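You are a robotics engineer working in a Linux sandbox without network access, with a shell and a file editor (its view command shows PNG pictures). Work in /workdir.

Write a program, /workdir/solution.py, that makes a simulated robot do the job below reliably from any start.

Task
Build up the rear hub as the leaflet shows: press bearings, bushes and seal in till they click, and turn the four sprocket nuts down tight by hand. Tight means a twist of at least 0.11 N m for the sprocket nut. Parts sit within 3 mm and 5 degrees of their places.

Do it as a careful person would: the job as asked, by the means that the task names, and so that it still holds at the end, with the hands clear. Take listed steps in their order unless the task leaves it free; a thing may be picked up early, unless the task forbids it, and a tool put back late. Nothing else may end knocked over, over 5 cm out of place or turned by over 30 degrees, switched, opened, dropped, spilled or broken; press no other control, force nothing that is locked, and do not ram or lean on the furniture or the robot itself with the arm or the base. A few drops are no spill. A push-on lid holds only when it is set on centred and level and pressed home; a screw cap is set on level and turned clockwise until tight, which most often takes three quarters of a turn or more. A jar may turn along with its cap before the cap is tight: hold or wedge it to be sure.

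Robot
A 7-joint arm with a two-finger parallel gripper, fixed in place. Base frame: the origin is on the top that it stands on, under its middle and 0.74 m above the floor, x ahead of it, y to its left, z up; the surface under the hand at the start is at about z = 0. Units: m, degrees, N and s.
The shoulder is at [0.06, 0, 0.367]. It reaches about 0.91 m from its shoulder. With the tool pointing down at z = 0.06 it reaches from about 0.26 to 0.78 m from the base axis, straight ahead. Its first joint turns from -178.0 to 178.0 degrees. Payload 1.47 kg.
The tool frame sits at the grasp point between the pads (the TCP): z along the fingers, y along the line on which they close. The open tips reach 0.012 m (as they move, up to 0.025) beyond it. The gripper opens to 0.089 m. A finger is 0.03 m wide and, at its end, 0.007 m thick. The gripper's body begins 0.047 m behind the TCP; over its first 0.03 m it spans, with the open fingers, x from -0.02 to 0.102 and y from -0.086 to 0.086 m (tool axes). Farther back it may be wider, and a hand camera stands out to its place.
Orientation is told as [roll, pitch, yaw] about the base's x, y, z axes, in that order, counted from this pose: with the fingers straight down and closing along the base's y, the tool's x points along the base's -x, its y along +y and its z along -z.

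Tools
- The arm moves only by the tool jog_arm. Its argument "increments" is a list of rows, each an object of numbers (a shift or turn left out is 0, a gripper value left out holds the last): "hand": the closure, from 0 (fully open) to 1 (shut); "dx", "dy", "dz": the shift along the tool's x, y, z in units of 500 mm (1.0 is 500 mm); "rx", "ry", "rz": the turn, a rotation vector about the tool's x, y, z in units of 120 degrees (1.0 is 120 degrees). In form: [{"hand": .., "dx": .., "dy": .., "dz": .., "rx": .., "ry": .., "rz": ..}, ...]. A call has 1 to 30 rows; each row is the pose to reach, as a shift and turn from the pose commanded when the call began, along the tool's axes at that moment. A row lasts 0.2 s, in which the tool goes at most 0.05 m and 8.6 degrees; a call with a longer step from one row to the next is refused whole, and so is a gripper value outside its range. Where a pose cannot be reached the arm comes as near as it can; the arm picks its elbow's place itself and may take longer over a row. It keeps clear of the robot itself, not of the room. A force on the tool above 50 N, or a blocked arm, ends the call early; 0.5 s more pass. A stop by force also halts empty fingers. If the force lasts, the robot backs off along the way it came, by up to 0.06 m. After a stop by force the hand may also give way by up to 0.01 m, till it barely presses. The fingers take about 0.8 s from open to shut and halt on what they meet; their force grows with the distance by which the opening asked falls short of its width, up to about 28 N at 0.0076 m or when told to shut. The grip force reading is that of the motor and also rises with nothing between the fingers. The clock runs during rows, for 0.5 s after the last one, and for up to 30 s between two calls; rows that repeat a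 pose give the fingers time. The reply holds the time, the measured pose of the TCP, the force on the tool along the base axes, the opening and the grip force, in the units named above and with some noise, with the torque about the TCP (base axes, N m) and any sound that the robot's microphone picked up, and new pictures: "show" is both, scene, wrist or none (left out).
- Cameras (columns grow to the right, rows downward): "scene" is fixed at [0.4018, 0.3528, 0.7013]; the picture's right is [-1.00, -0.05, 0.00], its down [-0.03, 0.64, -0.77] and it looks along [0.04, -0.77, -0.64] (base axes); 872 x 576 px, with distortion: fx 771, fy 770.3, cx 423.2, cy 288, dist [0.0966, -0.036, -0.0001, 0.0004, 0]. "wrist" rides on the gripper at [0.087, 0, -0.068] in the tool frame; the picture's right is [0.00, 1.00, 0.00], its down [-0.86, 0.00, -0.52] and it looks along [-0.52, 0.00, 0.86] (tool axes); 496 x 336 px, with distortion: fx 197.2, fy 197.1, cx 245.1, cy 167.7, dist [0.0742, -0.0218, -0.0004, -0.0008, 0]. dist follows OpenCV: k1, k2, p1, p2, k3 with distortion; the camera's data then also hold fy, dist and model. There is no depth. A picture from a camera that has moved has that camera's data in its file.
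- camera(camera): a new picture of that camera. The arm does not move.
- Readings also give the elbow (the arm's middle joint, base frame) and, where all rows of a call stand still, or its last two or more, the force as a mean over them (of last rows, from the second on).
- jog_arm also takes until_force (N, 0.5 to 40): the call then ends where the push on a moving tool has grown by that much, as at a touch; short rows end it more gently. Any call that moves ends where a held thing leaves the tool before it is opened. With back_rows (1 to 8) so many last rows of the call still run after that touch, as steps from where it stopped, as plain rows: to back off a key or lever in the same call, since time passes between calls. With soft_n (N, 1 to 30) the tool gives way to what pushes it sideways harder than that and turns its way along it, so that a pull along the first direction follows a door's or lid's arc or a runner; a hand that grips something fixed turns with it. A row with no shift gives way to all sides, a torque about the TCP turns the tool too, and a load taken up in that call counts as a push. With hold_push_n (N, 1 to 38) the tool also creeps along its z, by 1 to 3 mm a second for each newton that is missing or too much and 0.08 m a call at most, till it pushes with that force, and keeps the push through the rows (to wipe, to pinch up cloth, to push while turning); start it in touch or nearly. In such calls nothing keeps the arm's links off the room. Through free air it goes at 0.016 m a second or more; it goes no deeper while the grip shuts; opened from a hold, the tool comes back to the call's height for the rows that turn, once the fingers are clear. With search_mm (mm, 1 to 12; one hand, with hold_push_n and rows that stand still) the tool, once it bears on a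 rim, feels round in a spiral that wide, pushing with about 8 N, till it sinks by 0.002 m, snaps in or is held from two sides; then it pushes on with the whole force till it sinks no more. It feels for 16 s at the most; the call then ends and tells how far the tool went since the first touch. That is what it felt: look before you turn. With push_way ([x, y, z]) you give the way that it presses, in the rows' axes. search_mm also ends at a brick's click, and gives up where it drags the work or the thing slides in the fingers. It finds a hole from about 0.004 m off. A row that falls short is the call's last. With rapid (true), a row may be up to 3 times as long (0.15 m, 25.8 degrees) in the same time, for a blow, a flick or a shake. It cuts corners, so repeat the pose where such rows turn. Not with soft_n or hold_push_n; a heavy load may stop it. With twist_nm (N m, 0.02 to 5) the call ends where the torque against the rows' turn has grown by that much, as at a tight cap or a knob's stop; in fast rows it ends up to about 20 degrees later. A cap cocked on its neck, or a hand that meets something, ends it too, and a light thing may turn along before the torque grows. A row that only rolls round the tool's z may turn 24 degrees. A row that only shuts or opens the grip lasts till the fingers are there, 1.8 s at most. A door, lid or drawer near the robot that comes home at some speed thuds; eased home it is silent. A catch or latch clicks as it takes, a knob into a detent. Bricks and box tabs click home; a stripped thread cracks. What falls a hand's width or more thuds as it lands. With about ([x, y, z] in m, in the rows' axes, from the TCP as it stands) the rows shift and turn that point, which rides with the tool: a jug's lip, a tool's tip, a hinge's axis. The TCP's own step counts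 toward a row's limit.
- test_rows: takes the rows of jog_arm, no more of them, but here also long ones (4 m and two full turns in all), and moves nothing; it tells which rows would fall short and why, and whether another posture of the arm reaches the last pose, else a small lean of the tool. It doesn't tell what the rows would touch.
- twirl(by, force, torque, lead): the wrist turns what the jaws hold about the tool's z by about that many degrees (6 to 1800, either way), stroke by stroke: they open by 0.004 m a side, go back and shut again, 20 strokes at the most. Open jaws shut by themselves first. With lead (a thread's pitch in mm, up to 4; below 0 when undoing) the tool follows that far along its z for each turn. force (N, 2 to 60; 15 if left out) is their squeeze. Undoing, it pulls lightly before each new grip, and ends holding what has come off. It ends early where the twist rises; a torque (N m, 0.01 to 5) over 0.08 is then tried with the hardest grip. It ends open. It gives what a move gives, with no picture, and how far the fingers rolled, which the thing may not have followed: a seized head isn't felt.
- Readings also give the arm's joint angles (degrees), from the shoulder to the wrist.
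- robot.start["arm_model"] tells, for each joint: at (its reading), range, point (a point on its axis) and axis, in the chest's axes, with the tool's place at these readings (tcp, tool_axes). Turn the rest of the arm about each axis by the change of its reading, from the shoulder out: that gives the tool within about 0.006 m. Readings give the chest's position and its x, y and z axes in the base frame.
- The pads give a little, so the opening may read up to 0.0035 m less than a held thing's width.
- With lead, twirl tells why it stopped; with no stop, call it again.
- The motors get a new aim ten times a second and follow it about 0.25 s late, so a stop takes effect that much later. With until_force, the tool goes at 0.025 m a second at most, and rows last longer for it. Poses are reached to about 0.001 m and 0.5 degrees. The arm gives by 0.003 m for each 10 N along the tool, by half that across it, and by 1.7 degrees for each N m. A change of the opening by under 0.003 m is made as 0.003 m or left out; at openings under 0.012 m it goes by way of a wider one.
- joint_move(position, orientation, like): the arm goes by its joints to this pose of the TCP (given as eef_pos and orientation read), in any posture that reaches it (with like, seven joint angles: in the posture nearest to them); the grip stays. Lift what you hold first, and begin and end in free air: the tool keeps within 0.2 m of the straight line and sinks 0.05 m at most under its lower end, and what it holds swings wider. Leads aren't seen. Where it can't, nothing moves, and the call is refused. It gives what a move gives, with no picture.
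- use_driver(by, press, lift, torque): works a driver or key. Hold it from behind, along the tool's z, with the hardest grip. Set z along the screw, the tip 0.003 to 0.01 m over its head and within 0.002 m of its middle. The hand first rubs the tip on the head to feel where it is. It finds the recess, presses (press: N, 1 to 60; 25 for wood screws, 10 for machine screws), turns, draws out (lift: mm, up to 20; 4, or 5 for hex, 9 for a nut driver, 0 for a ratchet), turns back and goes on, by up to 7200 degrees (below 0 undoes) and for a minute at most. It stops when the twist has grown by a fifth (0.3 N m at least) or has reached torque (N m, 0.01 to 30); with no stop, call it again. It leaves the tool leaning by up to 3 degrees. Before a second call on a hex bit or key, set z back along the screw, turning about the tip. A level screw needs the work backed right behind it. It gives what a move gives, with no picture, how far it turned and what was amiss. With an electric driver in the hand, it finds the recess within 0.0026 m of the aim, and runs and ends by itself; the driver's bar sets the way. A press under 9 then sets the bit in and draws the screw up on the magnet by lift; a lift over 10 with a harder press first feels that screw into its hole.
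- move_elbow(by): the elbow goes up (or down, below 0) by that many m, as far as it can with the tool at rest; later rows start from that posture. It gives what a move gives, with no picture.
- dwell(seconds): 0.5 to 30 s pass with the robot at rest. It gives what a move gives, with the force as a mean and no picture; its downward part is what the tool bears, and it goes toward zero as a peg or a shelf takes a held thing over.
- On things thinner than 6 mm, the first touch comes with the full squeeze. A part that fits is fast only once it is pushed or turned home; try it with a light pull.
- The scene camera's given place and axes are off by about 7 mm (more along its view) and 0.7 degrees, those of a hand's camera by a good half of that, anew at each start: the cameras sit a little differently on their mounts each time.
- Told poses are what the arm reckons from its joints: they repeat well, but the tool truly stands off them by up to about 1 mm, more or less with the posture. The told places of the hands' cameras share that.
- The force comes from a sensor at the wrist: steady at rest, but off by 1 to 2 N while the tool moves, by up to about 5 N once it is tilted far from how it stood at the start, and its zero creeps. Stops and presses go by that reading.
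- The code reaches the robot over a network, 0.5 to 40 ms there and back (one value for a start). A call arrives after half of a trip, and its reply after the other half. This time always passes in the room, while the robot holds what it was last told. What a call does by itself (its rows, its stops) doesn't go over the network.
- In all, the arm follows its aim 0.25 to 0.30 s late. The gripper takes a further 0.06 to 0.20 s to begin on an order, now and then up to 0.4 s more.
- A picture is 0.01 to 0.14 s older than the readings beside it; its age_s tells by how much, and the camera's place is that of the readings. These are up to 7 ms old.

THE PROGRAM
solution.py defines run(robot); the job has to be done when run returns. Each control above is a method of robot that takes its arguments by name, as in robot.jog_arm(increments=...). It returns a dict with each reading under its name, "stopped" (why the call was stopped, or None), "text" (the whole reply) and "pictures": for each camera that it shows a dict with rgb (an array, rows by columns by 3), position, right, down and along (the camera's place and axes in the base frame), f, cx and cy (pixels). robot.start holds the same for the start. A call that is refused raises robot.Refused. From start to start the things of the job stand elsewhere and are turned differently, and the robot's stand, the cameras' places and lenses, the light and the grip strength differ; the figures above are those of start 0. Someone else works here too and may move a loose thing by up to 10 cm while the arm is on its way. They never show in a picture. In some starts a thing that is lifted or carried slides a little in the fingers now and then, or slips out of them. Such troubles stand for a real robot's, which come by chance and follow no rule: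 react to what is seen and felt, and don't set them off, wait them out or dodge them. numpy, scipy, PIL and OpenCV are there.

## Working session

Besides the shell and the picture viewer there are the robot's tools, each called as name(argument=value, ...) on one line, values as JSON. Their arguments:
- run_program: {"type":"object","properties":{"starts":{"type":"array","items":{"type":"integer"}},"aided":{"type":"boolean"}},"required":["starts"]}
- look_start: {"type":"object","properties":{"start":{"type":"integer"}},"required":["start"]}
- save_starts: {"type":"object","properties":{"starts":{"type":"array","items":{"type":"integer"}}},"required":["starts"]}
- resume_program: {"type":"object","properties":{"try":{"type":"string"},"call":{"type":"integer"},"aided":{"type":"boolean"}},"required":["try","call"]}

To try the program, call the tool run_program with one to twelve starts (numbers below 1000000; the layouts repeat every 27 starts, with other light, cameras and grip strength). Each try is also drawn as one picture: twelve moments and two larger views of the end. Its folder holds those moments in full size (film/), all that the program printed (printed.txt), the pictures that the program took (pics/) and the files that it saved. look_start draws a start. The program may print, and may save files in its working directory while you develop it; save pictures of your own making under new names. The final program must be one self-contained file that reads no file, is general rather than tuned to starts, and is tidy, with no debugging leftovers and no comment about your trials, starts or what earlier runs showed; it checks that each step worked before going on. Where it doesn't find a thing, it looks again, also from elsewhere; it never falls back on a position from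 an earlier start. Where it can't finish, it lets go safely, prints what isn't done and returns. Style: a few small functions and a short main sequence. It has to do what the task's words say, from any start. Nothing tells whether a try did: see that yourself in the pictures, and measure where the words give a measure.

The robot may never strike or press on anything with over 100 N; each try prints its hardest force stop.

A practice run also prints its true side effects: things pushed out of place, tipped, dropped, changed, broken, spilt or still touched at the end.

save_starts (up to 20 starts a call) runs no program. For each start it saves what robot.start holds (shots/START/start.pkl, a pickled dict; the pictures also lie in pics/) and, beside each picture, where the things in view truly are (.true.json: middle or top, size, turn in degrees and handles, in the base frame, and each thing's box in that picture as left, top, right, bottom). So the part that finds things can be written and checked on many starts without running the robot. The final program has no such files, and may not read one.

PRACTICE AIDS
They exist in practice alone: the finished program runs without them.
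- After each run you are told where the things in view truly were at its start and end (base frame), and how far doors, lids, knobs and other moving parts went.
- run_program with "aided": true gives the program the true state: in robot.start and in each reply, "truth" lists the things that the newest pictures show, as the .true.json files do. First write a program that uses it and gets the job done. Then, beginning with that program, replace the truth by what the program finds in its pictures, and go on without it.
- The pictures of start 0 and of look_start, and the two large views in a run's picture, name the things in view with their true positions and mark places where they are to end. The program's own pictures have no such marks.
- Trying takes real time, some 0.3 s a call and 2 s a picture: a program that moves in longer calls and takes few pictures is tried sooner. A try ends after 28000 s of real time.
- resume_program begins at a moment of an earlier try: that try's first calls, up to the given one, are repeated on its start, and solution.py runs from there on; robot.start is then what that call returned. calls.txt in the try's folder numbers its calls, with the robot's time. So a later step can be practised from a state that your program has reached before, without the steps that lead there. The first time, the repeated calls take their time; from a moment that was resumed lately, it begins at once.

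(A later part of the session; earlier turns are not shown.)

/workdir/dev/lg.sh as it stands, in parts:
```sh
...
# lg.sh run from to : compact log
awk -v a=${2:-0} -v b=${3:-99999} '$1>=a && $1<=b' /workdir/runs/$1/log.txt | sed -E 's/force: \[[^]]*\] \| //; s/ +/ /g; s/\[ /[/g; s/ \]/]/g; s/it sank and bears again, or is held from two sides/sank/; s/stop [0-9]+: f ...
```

run_program(starts=[33,37,43,45,47,5,49,50,56,30,35,39], aided=true)

```text
start 33: the program ran to its end; ended at 805 s after 519 calls; force stops 0; side effects: none; picture: runs/034_start33/film.png
truly, at the start (base frame, m): rear hub middle [0.464, -0.243, 0.056], turned -45.0 degrees; dark spacer tube middle [0.278, -0.286, 0.043], turned 124.0 degrees; sprocket carrier middle [0.637, -0.381, 0.043], turned -45.0 degrees; short axle collar middle [0.383, -0.509, 0.014], turned 140.0 degrees; gold chain sprocket middle [0.312, -0.091, 0.035], turned -45.0 degrees; orange wheel bearing middle [0.482, -0.402, 0.024], turned -45.0 degrees; rubber drive bush middle [0.374, -0.395, 0.028], turned 172.0 degrees; rubber drive bush middle [0.455, -0.472, 0.028], turned -45.0 degrees; rubber drive bush middle [0.463, -0.532, 0.028], turned 87.0 degrees; rubber drive bush middle [0.559, -0.622, 0.014], turned 33.0 degrees; blue carrier bearing middle [0.535, -0.455, 0.025], turned -45.0 degrees; brown dust seal middle [0.653, -0.525, 0.015], turned 165.0 degrees; sprocket nut middle [0.155, -0.163, 0.024], turned -45.0 degrees; sprocket nut middle [0.182, -0.246, 0.024], turned -180.0 degrees; sprocket nut middle [0.202, -0.294, 0.006], turned 51.0 degrees; sprocket nut middle [0.26, -0.354, 0.006], turned -100.0 degrees
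truly, at the end (base frame, m): rear hub middle [0.464, -0.244, 0.056], turned -45.0 degrees; sprocket carrier middle [0.464, -0.244, 0.104], turned -45.0 degrees; short axle collar middle [0.464, -0.244, 0.124], turned -77.0 degrees; gold chain sprocket middle [0.464, -0.244, 0.112], turned -134.0 degrees; blue carrier bearing middle [0.464, -0.244, 0.105], turned -30.0 degrees; brown dust seal middle [0.464, -0.244, 0.116], turned -137.0 degrees; sprocket nut middle [0.516, -0.244, 0.13], turned -1.0 degrees; sprocket nut middle [0.464, -0.296, 0.13], turned -147.0 degrees; sprocket nut middle [0.412, -0.244, 0.13], turned 164.0 degrees; sprocket nut middle [0.464, -0.192, 0.13], turned -1.0 degrees; hub parts board middle [0.429, -0.279, 0.016], turned -45.0 degrees; hub leaflet middle [0.612, -0.022, 0.133], turned -53.0 degrees
Trying again: the part slipped in the fingers
Trying again: the part slipped in the fingers
The hub is built.

start 37: the program ran to its end; ended at 826 s after 477 calls; force stops 0; side effects: none; picture: runs/034_start37/film.png
truly, at the start (base frame, m): rear hub middle [0.407, -0.208, 0.056], turned 63.0 degrees; dark spacer tube middle [0.359, -0.359, 0.043], turned -122.0 degrees; sprocket carrier middle [0.564, -0.383, 0.043], turned -45.0 degrees; short axle collar middle [0.429, -0.518, 0.03], turned 54.0 degrees; gold chain sprocket middle [0.238, -0.094, 0.035], turned -45.0 degrees; orange wheel bearing middle [0.408, -0.405, 0.024], turned -45.0 degrees; rubber drive bush middle [0.338, -0.395, 0.028], turned -125.0 degrees; rubber drive bush middle [0.36, -0.545, 0.012], turned -44.0 degrees; rubber drive bush middle [0.402, -0.551, 0.028], turned -136.0 degrees; rubber drive bush middle [0.534,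 -0.599, 0.01], turned -145.0 degrees; blue carrier bearing middle [0.461, -0.458, 0.025], turned -45.0 degrees; brown dust seal middle [0.516, -0.513, 0.022], turned -45.0 degrees; sprocket nut middle [0.076, -0.21, 0.024], turned -76.0 degrees; sprocket nut middle [0.14, -0.205, 0.024], turned 145.0 degrees; sprocket nut middle [0.191, -0.251, 0.024], turned -160.0 degrees; sprocket nut middle [0.202, -0.397, 0.006], turned 178.0 degrees
truly, at the end (base frame, m): rear hub middle [0.407, -0.208, 0.056], turned 63.0 degrees; sprocket carrier middle [0.407, -0.208, 0.104], turned -27.0 degrees; short axle collar middle [0.407, -0.207, 0.124], turned 75.0 degrees; gold chain sprocket middle [0.407, -0.208, 0.112], turned -117.0 degrees; blue carrier bearing middle [0.407, -0.208, 0.105], turned -29.0 degrees; brown dust seal middle [0.407, -0.208, 0.116], turned -30.0 degrees; sprocket nut middle [0.357, -0.224, 0.13], turned -5.0 degrees; sprocket nut middle [0.39, -0.158, 0.13], turned 179.0 degrees; sprocket nut middle [0.456, -0.192, 0.13], turned -121.0 degrees; sprocket nut middle [0.423, -0.258, 0.13], turned 1.0 degrees; hub parts board middle [0.355, -0.281, 0.016], turned -45.0 degrees; hub leaflet middle [0.564, -0.049, 0.133], turned -44.0 degrees
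Trying again: the part slipped in the fingers
Trying again: the part slipped in the fingers
The hub is built.

start 43: the program ran to its end; ended at 716 s after 500 calls; force stops 0; side effects: none; picture: runs/034_start43/film.png
truly, at the start (base frame, m): rear hub middle [0.515, -0.261, 0.056], turned -138.0 degrees; dark spacer tube middle [0.222, -0.301, 0.043], turned -92.0 degrees; sprocket carrier middle [0.63, -0.378, 0.043], turned -44.0 degrees; short axle collar middle [0.33, -0.328, 0.03], turned 143.0 degrees; gold chain sprocket middle [0.299, -0.095, 0.035], turned -44.0 degrees; orange wheel bearing middle [0.475, -0.402, 0.024], turned -44.0 degrees; rubber drive bush middle [0.406, -0.431, 0.028], turned -44.0 degrees; rubber drive bush middle [0.412, -0.493, 0.028], turned 38.0 degrees; rubber drive bush middle [0.493, -0.514, 0.028], turned -44.0 degrees; rubber drive bush middle [0.54, -0.628, 0.012], turned -163.0 degrees; blue carrier bearing middle [0.529, -0.454, 0.025], turned -44.0 degrees; brown dust seal middle [0.602, -0.497, 0.022], turned -148.0 degrees; sprocket nut middle [0.188, -0.153, 0.024], turned 47.0 degrees; sprocket nut middle [0.185, -0.256, 0.024], turned -138.0 degrees; sprocket nut middle [0.225, -0.239, 0.024], turned 128.0 degrees; sprocket nut middle [0.278, -0.348, 0.024], turned -158.0 degrees
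truly, at the end (base frame, m): rear hub middle [0.515, -0.262, 0.056], turned -138.0 degrees; sprocket carrier middle [0.515, -0.262, 0.104], turned -48.0 degrees; short axle collar middle [0.515, -0.262, 0.124], turned 164.0 degrees; gold chain sprocket middle [0.515, -0.262, 0.112], turned -138.0 degrees; blue carrier bearing middle [0.515, -0.262, 0.105], turned -30.0 degrees; brown dust seal middle [0.515, -0.262, 0.116], turned -106.0 degrees; sprocket nut middle [0.567, -0.265, 0.13], turned 61.0 degrees; sprocket nut middle [0.512, -0.314, 0.13], turned -121.0 degrees; sprocket nut middle [0.463, -0.259, 0.13], turned 154.0 degrees; sprocket nut middle [0.517, -0.21, 0.13], turned -121.0 degrees; hub parts board middle [0.42, -0.28, 0.016], turned -44.0 degrees; hub leaflet middle [0.686, -0.08, 0.133], turned -32.0 degrees
Trying again: the fingers missed the dust seal
The hub is built.

start 45: the program ran to its end; ended at 680 s after 407 calls; force stops 0; side effects: none; picture: runs/034_start45/film.png
truly, at the start (base frame, m): rear hub middle [0.432, -0.335, 0.056], turned -43.0 degrees; dark spacer tube middle [0.228, -0.403, 0.043], turned -156.0 degrees; sprocket carrier middle [0.61, -0.467, 0.043], turned -43.0 degrees; short axle collar middle [0.143, -0.401, 0.014], turned -42.0 degrees; gold chain sprocket middle [0.275, -0.189, 0.035], turned -43.0 degrees; orange wheel bearing middle [0.396, -0.459, 0.024], turned 50.0 degrees; rubber drive bush middle [0.3, -0.525, 0.01], turned -112.0 degrees; rubber drive bush middle [0.354, -0.542, 0.028], turned -138.0 degrees; rubber drive bush middle [0.474, -0.583, 0.028], turned -62.0 degrees; rubber drive bush middle [0.544, -0.679, 0.028], turned -57.0 degrees; blue carrier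 bearing middle [0.51, -0.545, 0.025], turned -43.0 degrees; brown dust seal middle [0.596, -0.636, 0.019], turned -170.0 degrees; sprocket nut middle [0.12, -0.266, 0.024], turned -43.0 degrees; sprocket nut middle [0.164, -0.327, 0.024], turned 33.0 degrees; sprocket nut middle [0.204, -0.344, 0.024], turned -43.0 degrees; sprocket nut middle [0.256, -0.45, 0.024], turned 115.0 degrees
truly, at the end (base frame, m): rear hub middle [0.432, -0.336, 0.056], turned -43.0 degrees; sprocket carrier middle [0.432, -0.336, 0.104], turned -43.0 degrees; short axle collar middle [0.432, -0.336, 0.124], turned -147.0 degrees; gold chain sprocket middle [0.431, -0.336, 0.112], turned -133.0 degrees; blue carrier bearing middle [0.432, -0.336, 0.105], turned -36.0 degrees; brown dust seal middle [0.432, -0.336, 0.116], turned -81.0 degrees; sprocket nut middle [0.484, -0.334, 0.13], turned -12.0 degrees; sprocket nut middle [0.434, -0.388, 0.13], turned 62.0 degrees; sprocket nut middle [0.38, -0.337, 0.13], turned -12.0 degrees; sprocket nut middle [0.43, -0.284, 0.13], turned 140.0 degrees; hub parts board middle [0.398, -0.372, 0.016], turned -43.0 degrees; hub leaflet middle [0.635, -0.171, 0.133], turned -49.0 degrees
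The hub is built.

start 47: the program ran to its end; ended at 782 s after 470 calls; force stops 0; side effects: none; picture: runs/034_start47/film.png
truly, at the start (base frame, m): rear hub middle [0.483, 0.087, 0.056], turned -86.0 degrees; dark spacer tube middle [0.567, -0.027, 0.043], turned -20.0 degrees; sprocket carrier middle [0.72, 0.081, 0.043], turned 0.0 degrees; short axle collar middle [0.668, -0.179, 0.014], turned 2.0 degrees; gold chain sprocket middle [0.285, 0.056, 0.035], turned 0.0 degrees; orange wheel bearing middle [0.625, -0.044, 0.024], turned 0.0 degrees; rubber drive bush middle [0.515, -0.139, 0.028], turned 75.0 degrees; rubber drive bush middle [0.568, -0.088, 0.028], turned 32.0 degrees; rubber drive bush middle [0.715, -0.112, 0.028], turned 0.0 degrees; rubber drive bush middle [0.759, -0.193, 0.01], turned 178.0 degrees; blue carrier bearing middle [0.7, -0.044, 0.025], turned 0.0 degrees; brown dust seal middle [0.796, -0.024, 0.022], turned -167.0 degrees; sprocket nut middle [0.225, -0.106, 0.024], turned 0.0 degrees; sprocket nut middle [0.339, -0.11, 0.024], turned -34.0 degrees; sprocket nut middle [0.365, -0.163, 0.009], turned -176.0 degrees; sprocket nut middle [0.377, -0.105, 0.024], turned 94.0 degrees
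truly, at the end (base frame, m): rear hub middle [0.484, 0.087, 0.056], turned -86.0 degrees; sprocket carrier middle [0.483, 0.087, 0.104], turned 4.0 degrees; short axle collar middle [0.483, 0.086, 0.124], turned 116.0 degrees; gold chain sprocket middle [0.484, 0.086, 0.112], turned -86.0 degrees; blue carrier bearing middle [0.483, 0.087, 0.105], turned 13.0 degrees; brown dust seal middle [0.483, 0.087, 0.116], turned -157.0 degrees; sprocket nut middle [0.449, 0.047, 0.13], turned 41.0 degrees; sprocket nut middle [0.444, 0.121, 0.13], turned -2.0 degrees; sprocket nut middle [0.523, 0.052, 0.13], turned 161.0 degrees; sprocket nut middle [0.518, 0.126, 0.13], turned 124.0 degrees; hub parts board middle [0.5, 0.006, 0.016], turned 0.0 degrees; hub leaflet middle [0.544, 0.329, 0.133], turned 11.0 degrees
Trying again: the fingers missed the drive bush
The hub is built.

start 5: the program ran to its end; ended at 664 s after 402 calls; force stops 0; side effects: none; picture: runs/034_start5/film.png
truly, at the start (base frame, m): rear hub middle [0.546, 0.102, 0.056], turned -2.0 degrees; dark spacer tube middle [0.479, -0.044, 0.043], turned 175.0 degrees; sprocket carrier middle [0.767, 0.121, 0.043], turned -2.0 degrees; short axle collar middle [0.59, -0.044, 0.03], turned 126.0 degrees; gold chain sprocket middle [0.331, 0.108, 0.035], turned -2.0 degrees; orange wheel bearing middle [0.668, -0.002, 0.024], turned -2.0 degrees; rubber drive bush middle [0.636, -0.069, 0.028], turned -2.0 degrees; rubber drive bush middle [0.712, -0.096, 0.028], turned 147.0 degrees; rubber drive bush middle [0.756, -0.072, 0.028], turned -2.0 degrees; rubber drive bush middle [0.884, -0.106, 0.012], turned -90.0 degrees; blue carrier bearing middle [0.743, -0.004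, 0.025], turned -2.0 degrees; brown dust seal middle [0.872, 0.04, 0.017], turned -95.0 degrees; sprocket nut middle [0.289, -0.092, 0.024], turned -170.0 degrees; sprocket nut middle [0.338, -0.042, 0.024], turned 12.0 degrees; sprocket nut middle [0.364, -0.089, 0.024], turned -113.0 degrees; sprocket nut middle [0.494, -0.104, 0.024], turned -140.0 degrees
truly, at the end (base frame, m): rear hub middle [0.546, 0.102, 0.056], turned -2.0 degrees; sprocket carrier middle [0.546, 0.102, 0.104], turned -2.0 degrees; short axle collar middle [0.546, 0.102, 0.124], turned 145.0 degrees; gold chain sprocket middle [0.546, 0.102, 0.112], turned -92.0 degrees; blue carrier bearing middle [0.546, 0.102, 0.105], turned 12.0 degrees; brown dust seal middle [0.546, 0.102, 0.116], turned 9.0 degrees; sprocket nut middle [0.582, 0.064, 0.13], turned -138.0 degrees; sprocket nut middle [0.508, 0.066, 0.13], turned 41.0 degrees; sprocket nut middle [0.511, 0.14, 0.13], turned -78.0 degrees; sprocket nut middle [0.584, 0.137, 0.13], turned -139.0 degrees; hub parts board middle [0.545, 0.052, 0.016], turned -2.0 degrees; hub leaflet middle [0.601, 0.376, 0.133], turned 3.0 degrees
The hub is built.

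start 49: the program ran to its end; ended at 684 s after 445 calls; force stops 0; side effects: none; picture: runs/034_start49/film.png
truly, at the start (base frame, m): rear hub middle [0.429, -0.233, 0.056], turned -57.0 degrees; dark spacer tube middle [0.305, -0.374, 0.043], turned -46.0 degrees; sprocket carrier middle [0.612, -0.393, 0.043], turned -44.0 degrees; short axle collar middle [0.189, -0.301, 0.03], turned 162.0 degrees; gold chain sprocket middle [0.283, -0.107, 0.035], turned -44.0 degrees; orange wheel bearing middle [0.456, -0.417, 0.024], turned -44.0 degrees; rubber drive bush middle [0.394, -0.392, 0.028], turned 102.0 degrees; rubber drive bush middle [0.375, -0.51, 0.01], turned 38.0 degrees; rubber drive bush middle [0.374, -0.568, 0.012], turned -88.0 degrees; rubber drive bush middle [0.506, -0.569, 0.028], turned -168.0 degrees; blue carrier bearing middle [0.51, -0.469, 0.025], turned -44.0 degrees; brown dust seal middle [0.624, -0.559, 0.004], turned 176.0 degrees; sprocket nut middle [0.127, -0.181, 0.024], turned -44.0 degrees; sprocket nut middle [0.171, -0.233, 0.024], turned 108.0 degrees; sprocket nut middle [0.209, -0.261, 0.024], turned -44.0 degrees; sprocket nut middle [0.249, -0.301, 0.024], turned -44.0 degrees
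truly, at the end (base frame, m): rear hub middle [0.429, -0.233, 0.056], turned -57.0 degrees; sprocket carrier middle [0.429, -0.233, 0.104], turned -57.0 degrees; short axle collar middle [0.429, -0.233, 0.124], turned -165.0 degrees; gold chain sprocket middle [0.429, -0.233, 0.112], turned -57.0 degrees; blue carrier bearing middle [0.429, -0.233, 0.105], turned -33.0 degrees; brown dust seal middle [0.429, -0.233, 0.116], turned -170.0 degrees; sprocket nut middle [0.48, -0.244, 0.13], turned -3.0 degrees; sprocket nut middle [0.418, -0.284, 0.13], turned 140.0 degrees; sprocket nut middle [0.378, -0.222, 0.13], turned -2.0 degrees; sprocket nut middle [0.44, -0.182, 0.13], turned -15.0 degrees; hub parts board middle [0.402, -0.293, 0.016], turned -44.0 degrees; hub leaflet middle [0.633, -0.101, 0.133], turned -41.0 degrees
The hub is built.

start 50: the program ran to its end; ended at 745 s after 451 calls; force stops 0; side effects: none; picture: runs/034_start50/film.png
truly, at the start (base frame, m): rear hub middle [0.476, 0.104, 0.056], turned -30.0 degrees; dark spacer tube middle [0.552, -0.112, 0.043], turned 127.0 degrees; sprocket carrier middle [0.703, 0.087, 0.043], turned 0.0 degrees; short axle collar middle [0.628, -0.183, 0.014], turned 179.0 degrees; gold chain sprocket middle [0.268, 0.06, 0.035], turned 0.0 degrees; orange wheel bearing middle [0.609, -0.039, 0.024], turned 0.0 degrees; rubber drive bush middle [0.594, -0.088, 0.028], turned 105.0 degrees; rubber drive bush middle [0.639, -0.106, 0.028], turned 0.0 degrees; rubber drive bush middle [0.699, -0.106, 0.028], turned 0.0 degrees; rubber drive bush middle [0.848, -0.09, 0.01], turned 145.0 degrees; blue carrier bearing middle [0.684, -0.038, 0.025], turned 0.0 degrees;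 brown dust seal middle [0.864, -0.029, 0.004], turned 124.0 degrees; sprocket nut middle [0.209, -0.103, 0.024], turned 0.0 degrees; sprocket nut middle [0.308, -0.178, 0.006], turned 34.0 degrees; sprocket nut middle [0.323, -0.102, 0.024], turned 0.0 degrees; sprocket nut middle [0.376, -0.13, 0.024], turned -100.0 degrees
truly, at the end (base frame, m): rear hub middle [0.477, 0.104, 0.056], turned -30.0 degrees; sprocket carrier middle [0.477, 0.104, 0.104], turned -31.0 degrees; short axle collar middle [0.476, 0.104, 0.124], turned -151.0 degrees; gold chain sprocket middle [0.477, 0.103, 0.112], turned -121.0 degrees; blue carrier bearing middle [0.477, 0.104, 0.105], turned 16.0 degrees; brown dust seal middle [0.477, 0.104, 0.116], turned 141.0 degrees; sprocket nut middle [0.426, 0.091, 0.13], turned 44.0 degrees; sprocket nut middle [0.49, 0.053, 0.13], turned 134.0 degrees; sprocket nut middle [0.464, 0.154, 0.13], turned 43.0 degrees; sprocket nut middle [0.527, 0.117, 0.13], turned -77.0 degrees; hub parts board middle [0.484, 0.011, 0.016], turned 0.0 degrees; hub leaflet middle [0.5, 0.325, 0.133], turned 0.0 degrees
Trying again: the fingers missed the orange bearing
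The hub is built.

start 56: the program ran to its end; ended at 858 s after 514 calls; force stops 0; side effects: none; picture: runs/034_start56/film.png
truly, at the start (base frame, m): rear hub middle [0.311, -0.47, 0.056], turned 135.0 degrees; dark spacer tube middle [0.363, -0.261, 0.043], turned 35.0 degrees; sprocket carrier middle [0.138, -0.332, 0.043], turned 135.0 degrees; short axle collar middle [0.602, -0.468, 0.03], turned -78.0 degrees; gold chain sprocket middle [0.463, -0.622, 0.035], turned 135.0 degrees; orange wheel bearing middle [0.294, -0.311, 0.024], turned 135.0 degrees; rubber drive bush middle [0.358, -0.316, 0.028], turned 29.0 degrees; rubber drive bush middle [0.321, -0.242, 0.028], turned 135.0 degrees; rubber drive bush middle [0.33, -0.17, 0.014], turned -141.0 degrees; rubber drive bush middle [0.173, -0.097, 0.012], turned -59.0 degrees; blue carrier bearing middle [0.241, -0.258, 0.025], turned 135.0 degrees; brown dust seal middle [0.157, -0.182, 0.022], turned -158.0 degrees; sprocket nut middle [0.62, -0.55, 0.024], turned 135.0 degrees; sprocket nut middle [0.58, -0.51, 0.024], turned 135.0 degrees; sprocket nut middle [0.552, -0.482, 0.024], turned -162.0 degrees; sprocket nut middle [0.465, -0.38, 0.024], turned -35.0 degrees
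truly, at the end (base frame, m): rear hub middle [0.311, -0.471, 0.056], turned 135.0 degrees; sprocket carrier middle [0.311, -0.471, 0.104], turned 135.0 degrees; short axle collar middle [0.311, -0.471, 0.124], turned -100.0 degrees; gold chain sprocket middle [0.311, -0.472, 0.112], turned -135.0 degrees; blue carrier bearing middle [0.311, -0.471, 0.105], turned 128.0 degrees; brown dust seal middle [0.311, -0.471, 0.116], turned -138.0 degrees; sprocket nut middle [0.363, -0.471, 0.13], turned 117.0 degrees; sprocket nut middle [0.311, -0.523, 0.13], turned 117.0 degrees; sprocket nut middle [0.259, -0.471, 0.13], turned -179.0 degrees; sprocket nut middle [0.311, -0.419, 0.13], turned -54.0 degrees; hub parts board middle [0.347, -0.435, 0.016], turned 135.0 degrees; hub leaflet middle [0.171, -0.675, 0.133], turned 135.0 degrees
Trying again: the part slipped in the fingers
Trying again: the part slipped in the fingers
Trying again: the part slipped in the fingers
Trying again: the fingers missed the dust seal
The hub is built.

start 30: the program ran to its end; ended at 838 s after 516 calls; force stops 0; side effects: none; picture: runs/034_start30/film.png
truly, at the start (base frame, m): rear hub middle [0.565, -0.098, 0.056], turned 179.0 degrees; dark spacer tube middle [0.555, 0.054, 0.043], turned 172.0 degrees; sprocket carrier middle [0.344, -0.119, 0.043], turned 179.0 degrees; short axle collar middle [0.676, 0.138, 0.014], turned 175.0 degrees; gold chain sprocket middle [0.78, -0.102, 0.035], turned 179.0 degrees; orange wheel bearing middle [0.442, 0.004, 0.024], turned 179.0 degrees; rubber drive bush middle [0.523, 0.111, 0.028], turned -165.0 degrees; rubber drive bush middle [0.466, 0.132, 0.012], turned -2.0 degrees; rubber drive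 bush middle [0.353, 0.074, 0.028], turned 179.0 degrees; rubber drive bush middle [0.249, 0.074, 0.028], turned 48.0 degrees; blue carrier bearing middle [0.367, 0.006, 0.025], turned 179.0 degrees; brown dust seal middle [0.289, 0.007, 0.022], turned 179.0 degrees; sprocket nut middle [0.812, 0.098, 0.024], turned -15.0 degrees; sprocket nut middle [0.76, 0.114, 0.009], turned 1.0 degrees; sprocket nut middle [0.722, 0.041, 0.024], turned 29.0 degrees; sprocket nut middle [0.621, 0.046, 0.024], turned -84.0 degrees
truly, at the end (base frame, m): rear hub middle [0.565, -0.098, 0.056], turned 179.0 degrees; sprocket carrier middle [0.565, -0.098, 0.104], turned 179.0 degrees; short axle collar middle [0.565, -0.099, 0.124], turned 64.0 degrees; gold chain sprocket middle [0.565, -0.099, 0.112], turned -91.0 degrees; blue carrier bearing middle [0.565, -0.098, 0.105], turned 169.0 degrees; brown dust seal middle [0.565, -0.098, 0.116], turned 135.0 degrees; sprocket nut middle [0.527, -0.134, 0.13], turned -41.0 degrees; sprocket nut middle [0.601, -0.136, 0.13], turned 139.0 degrees; sprocket nut middle [0.529, -0.061, 0.13], turned 18.0 degrees; sprocket nut middle [0.602, -0.062, 0.13], turned -101.0 degrees; hub parts board middle [0.566, -0.048, 0.016], turned 179.0 degrees; hub leaflet middle [0.516, -0.375, 0.133], turned -177.0 degrees
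Trying again: the fingers missed the dust seal
Trying again: the fingers missed the dust seal
Trying again: the part slipped in the fingers
Trying again: the fingers missed the dust seal
The hub is built.

start 35: the program ran to its end; ended at 741 s after 493 calls; force stops 0; side effects: none; picture: runs/034_start35/film.png
truly, at the start (base frame, m): rear hub middle [0.479, -0.222, 0.056], turned -46.0 degrees; dark spacer tube middle [0.476, -0.454, 0.043], turned 53.0 degrees; sprocket carrier middle [0.651, -0.361, 0.043], turned -46.0 degrees; short axle collar middle [0.345, -0.344, 0.03], turned -19.0 degrees; gold chain sprocket middle [0.329, -0.068, 0.035], turned -46.0 degrees; orange wheel bearing middle [0.468, -0.371, 0.024], turned 43.0 degrees; rubber drive bush middle [0.4, -0.394, 0.028], turned 92.0 degrees; rubber drive bush middle [0.391, -0.506, 0.012], turned -92.0 degrees; rubber drive bush middle [0.448, -0.549, 0.01], turned -82.0 degrees; rubber drive bush middle [0.591, -0.614, 0.01], turned 68.0 degrees; blue carrier bearing middle [0.547, -0.434, 0.025], turned -46.0 degrees; brown dust seal middle [0.613, -0.483, 0.022], turned 70.0 degrees; sprocket nut middle [0.163, -0.186, 0.024], turned -55.0 degrees; sprocket nut middle [0.211, -0.179, 0.024], turned -46.0 degrees; sprocket nut middle [0.213, -0.237, 0.024], turned 78.0 degrees; sprocket nut middle [0.285, -0.309, 0.024], turned -170.0 degrees
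truly, at the end (base frame, m): rear hub middle [0.479, -0.222, 0.056], turned -46.0 degrees; sprocket carrier middle [0.479, -0.221, 0.104], turned -46.0 degrees; short axle collar middle [0.479, -0.222, 0.124], turned 3.0 degrees; gold chain sprocket middle [0.479, -0.221, 0.112], turned -136.0 degrees; blue carrier bearing middle [0.479, -0.221, 0.105], turned -30.0 degrees; brown dust seal middle [0.479, -0.221, 0.116], turned 81.0 degrees; sprocket nut middle [0.531, -0.222, 0.13], turned -20.0 degrees; sprocket nut middle [0.479, -0.273, 0.13], turned -16.0 degrees; sprocket nut middle [0.427, -0.221, 0.13], turned 111.0 degrees; sprocket nut middle [0.48, -0.169, 0.13], turned -144.0 degrees; hub parts board middle [0.443, -0.257, 0.016], turned -46.0 degrees; hub leaflet middle [0.671, -0.082, 0.133], turned -46.0 degrees
Trying again: the fingers missed the sprocket nut
The hub is built.

start 39: the program ran to its end; ended at 808 s after 477 calls; force stops 0; side effects: none; picture: runs/034_start39/film.png
truly, at the start (base frame, m): rear hub middle [0.522, 0.04, 0.056], turned -96.0 degrees; dark spacer tube middle [0.618, -0.112, 0.043], turned 38.0 degrees; sprocket carrier middle [0.764, 0.035, 0.043], turned 1.0 degrees; short axle collar middle [0.554, -0.222, 0.014], turned 5.0 degrees; gold chain sprocket middle [0.33, -0.001, 0.035], turned 1.0 degrees; orange wheel bearing middle [0.672, -0.093, 0.024], turned 1.0 degrees; rubber drive bush middle [0.605, -0.249, 0.01], turned 147.0 degrees; rubber drive bush middle [0.71, -0.217, 0.01], turned -64.0 degrees; rubber drive bush middle [0.731, -0.162, 0.028], turned -120.0 degrees; rubber drive bush middle [0.843, -0.238, 0.01], turned -51.0 degrees; blue carrier bearing middle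 [0.747, -0.091, 0.025], turned 1.0 degrees; brown dust seal middle [0.865, -0.077, 0.022], turned -50.0 degrees; sprocket nut middle [0.274, -0.164, 0.024], turned 1.0 degrees; sprocket nut middle [0.343, -0.221, 0.006], turned -97.0 degrees; sprocket nut middle [0.411, -0.191, 0.024], turned -121.0 degrees; sprocket nut middle [0.504, -0.212, 0.009], turned -178.0 degrees
truly, at the end (base frame, m): rear hub middle [0.522, 0.04, 0.056], turned -96.0 degrees; sprocket carrier middle [0.522, 0.039, 0.104], turned -6.0 degrees; short axle collar middle [0.522, 0.039, 0.124], turned 110.0 degrees; gold chain sprocket middle [0.522, 0.04, 0.112], turned 84.0 degrees; blue carrier bearing middle [0.522, 0.039, 0.105], turned 14.0 degrees; brown dust seal middle [0.522, 0.039, 0.116], turned -43.0 degrees; sprocket nut middle [0.482, 0.007, 0.13], turned 35.0 degrees; sprocket nut middle [0.489, 0.08, 0.13], turned -25.0 degrees; sprocket nut middle [0.562, 0.072, 0.13], turned -86.0 degrees; sprocket nut middle [0.555, -0.001, 0.13], turned 35.0 degrees; hub parts board middle [0.546, -0.046, 0.016], turned 1.0 degrees; hub leaflet middle [0.607, 0.269, 0.133], turned 9.0 degrees
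The hub is built.
```

```bash
cd /workdir; for s in 30 56 43; do echo "#### $s"; grep -B7 -A1 "AGAIN the fingers missed" runs/034_start$s/log.txt | sed -E 's/force: \[[^]]*\] \| //; s/ +/ /g' | cut -c1-200; done
```

```text
#### 30
 396.7 touch off 1.5 stop 27: force
 399.1 HEARD snap
 399.1 press 34 0.1122 heard: snap | stop 10: force
 400.9 == 8 dust seal call 239
 400.9 grasp [0.006 0. 0.022] facing -0.0 tilt -15.0 0.06 -10
 410.3 refit 1 dust seal [0.2887 0.0077 0.022 ] tilt 0 to 0 score 0.62 [ 1.2 -0.2 0. ] [true t seal off [-0.3 0.7 0. ] tilt 0 yaw 179.0]
 414.7 closed short 0.0004 w 0.0403 0.1 [0.0, 0.4, 0.5]
 417.2 AGAIN the fingers missed the dust seal
 428.2 dust seal [ 0.3864 -0.0023 0.022 ] tilt 0 to 0 score 0.75
--
 428.2 sprocket nut [0.7588 0.115 0.0092] tilt 90 to 92 score 0.62
 428.2 sprocket nut [0.8111 0.0986 0.0235] tilt 0 to 0 score 1.18
 428.2 sprocket nut [0.6207 0.0458 0.0235] tilt 0 to 0 score 1.19
 428.2 sprocket nut [0.722 0.0414 0.0235] tilt 0 to 0 score 1.07
 428.2 grasp [0. 0. 0.022] facing 0.0 tilt 0.0 0.06 None
 436.5 refit 1 dust seal [ 0.3862 -0.0033 0.022 ] tilt 0 to 0 score 0.68 [-0.2 -1. 0. ] [true t seal off [-0.8 0.7 0. ] tilt 0 yaw -180.0]
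 441.3 closed short 0.0007 w 0.0395 6.4 [0.2, 0.0, -0.1]
 443.8 AGAIN the fingers missed the dust seal
 454.6 dust seal [ 0.386 -0.0021 0.022 ] tilt 0 to 0 score 0.76
--
 482.2 sprocket nut [0.759 0.1155 0.0092] tilt 90 to 90 score 0.65
 482.2 sprocket nut [0.8114 0.099 0.0235] tilt 0 to 0 score 1.20
 482.2 sprocket nut [0.6211 0.0461 0.0235] tilt 0 to 0 score 1.20
 482.2 sprocket nut [0.722 0.0414 0.0235] tilt 0 to 0 score 1.10
 482.2 grasp [0. 0. 0.022] facing -30.0 tilt 0.0 0.06 None
 490.8 refit 1 dust seal [ 0.3865 -0.0034 0.022 ] tilt 0 to 0 score 0.66 [ 0. -1.3 0. ] [true t seal off [-0.5 -0.4 0. ] tilt 0 yaw 173.0]
 496.0 closed short 0.0002 w 0.0437 1.8 [0.4, -0.1, -0.2]
 498.5 AGAIN the fingers missed the dust seal
 510.1 dust seal [ 0.3865 -0.0031 0.022 ] tilt 0 to 0 score 0.75
#### 56
 532.3 sprocket nut [ 0.5809 -0.5115 0.0235] tilt 0 to 0 score 1.06
 532.3 sprocket nut [ 0.5529 -0.483 0.0235] tilt 0 to 0 score 1.17
 532.3 sprocket nut [ 0.467 -0.3812 0.0235] tilt 0 to 0 score 1.13
 532.3 sprocket nut [ 0.6216 -0.5519 0.0235] tilt 0 to 0 score 1.04
 532.3 grasp [0.006 0. 0.022] facing 0.0 tilt -15.0 0.06 -10
 542.5 refit 1 dust seal [ 0.1593 -0.184 0.022 ] tilt 0 to 0 score 0.59 [ 0.8 -0.8 0. ] [true t seal off [ 1.3 -2. 0. ] tilt 0 yaw -165.0]
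 547.0 closed short 0.0001 w 0.0396 6.6 [0.3, -0.5, 1.5]
 549.5 AGAIN the fingers missed the dust seal
 560.1 dust seal [ 0.1595 -0.1827 0.022 ] tilt 0 to 0 score 0.79
#### 43
 405.4 touch off 1.3 stop 27: force
 408.0 HEARD snap
 408.0 press 34 0.1121 heard: snap | stop 10: force
 408.9 == 8 dust seal call 281
 408.9 grasp [-0.006 -0. 0.0215] facing 0.0 tilt 10.0 0.06 5
 417.5 refit 1 dust seal [ 0.6021 -0.4989 0.022 ] tilt 0 to 0 score 0.70 [ 1.4 -0.4 0. ] [true t seal off [ 0.1 -1.9 0. ] tilt 0 yaw -148.0]
 423.6 closed short 0.0004 w 0.0496 0.0 [0.0, 0.3, 0.1]
 426.2 AGAIN the fingers missed the dust seal
 434.7 refused it found no way there; nothing moved [ 0.1063 -0.147 0.2146] [-72.521 -55.8353 -0.0028 175.8607 -0.0113 69.9831 -0.0175]
```

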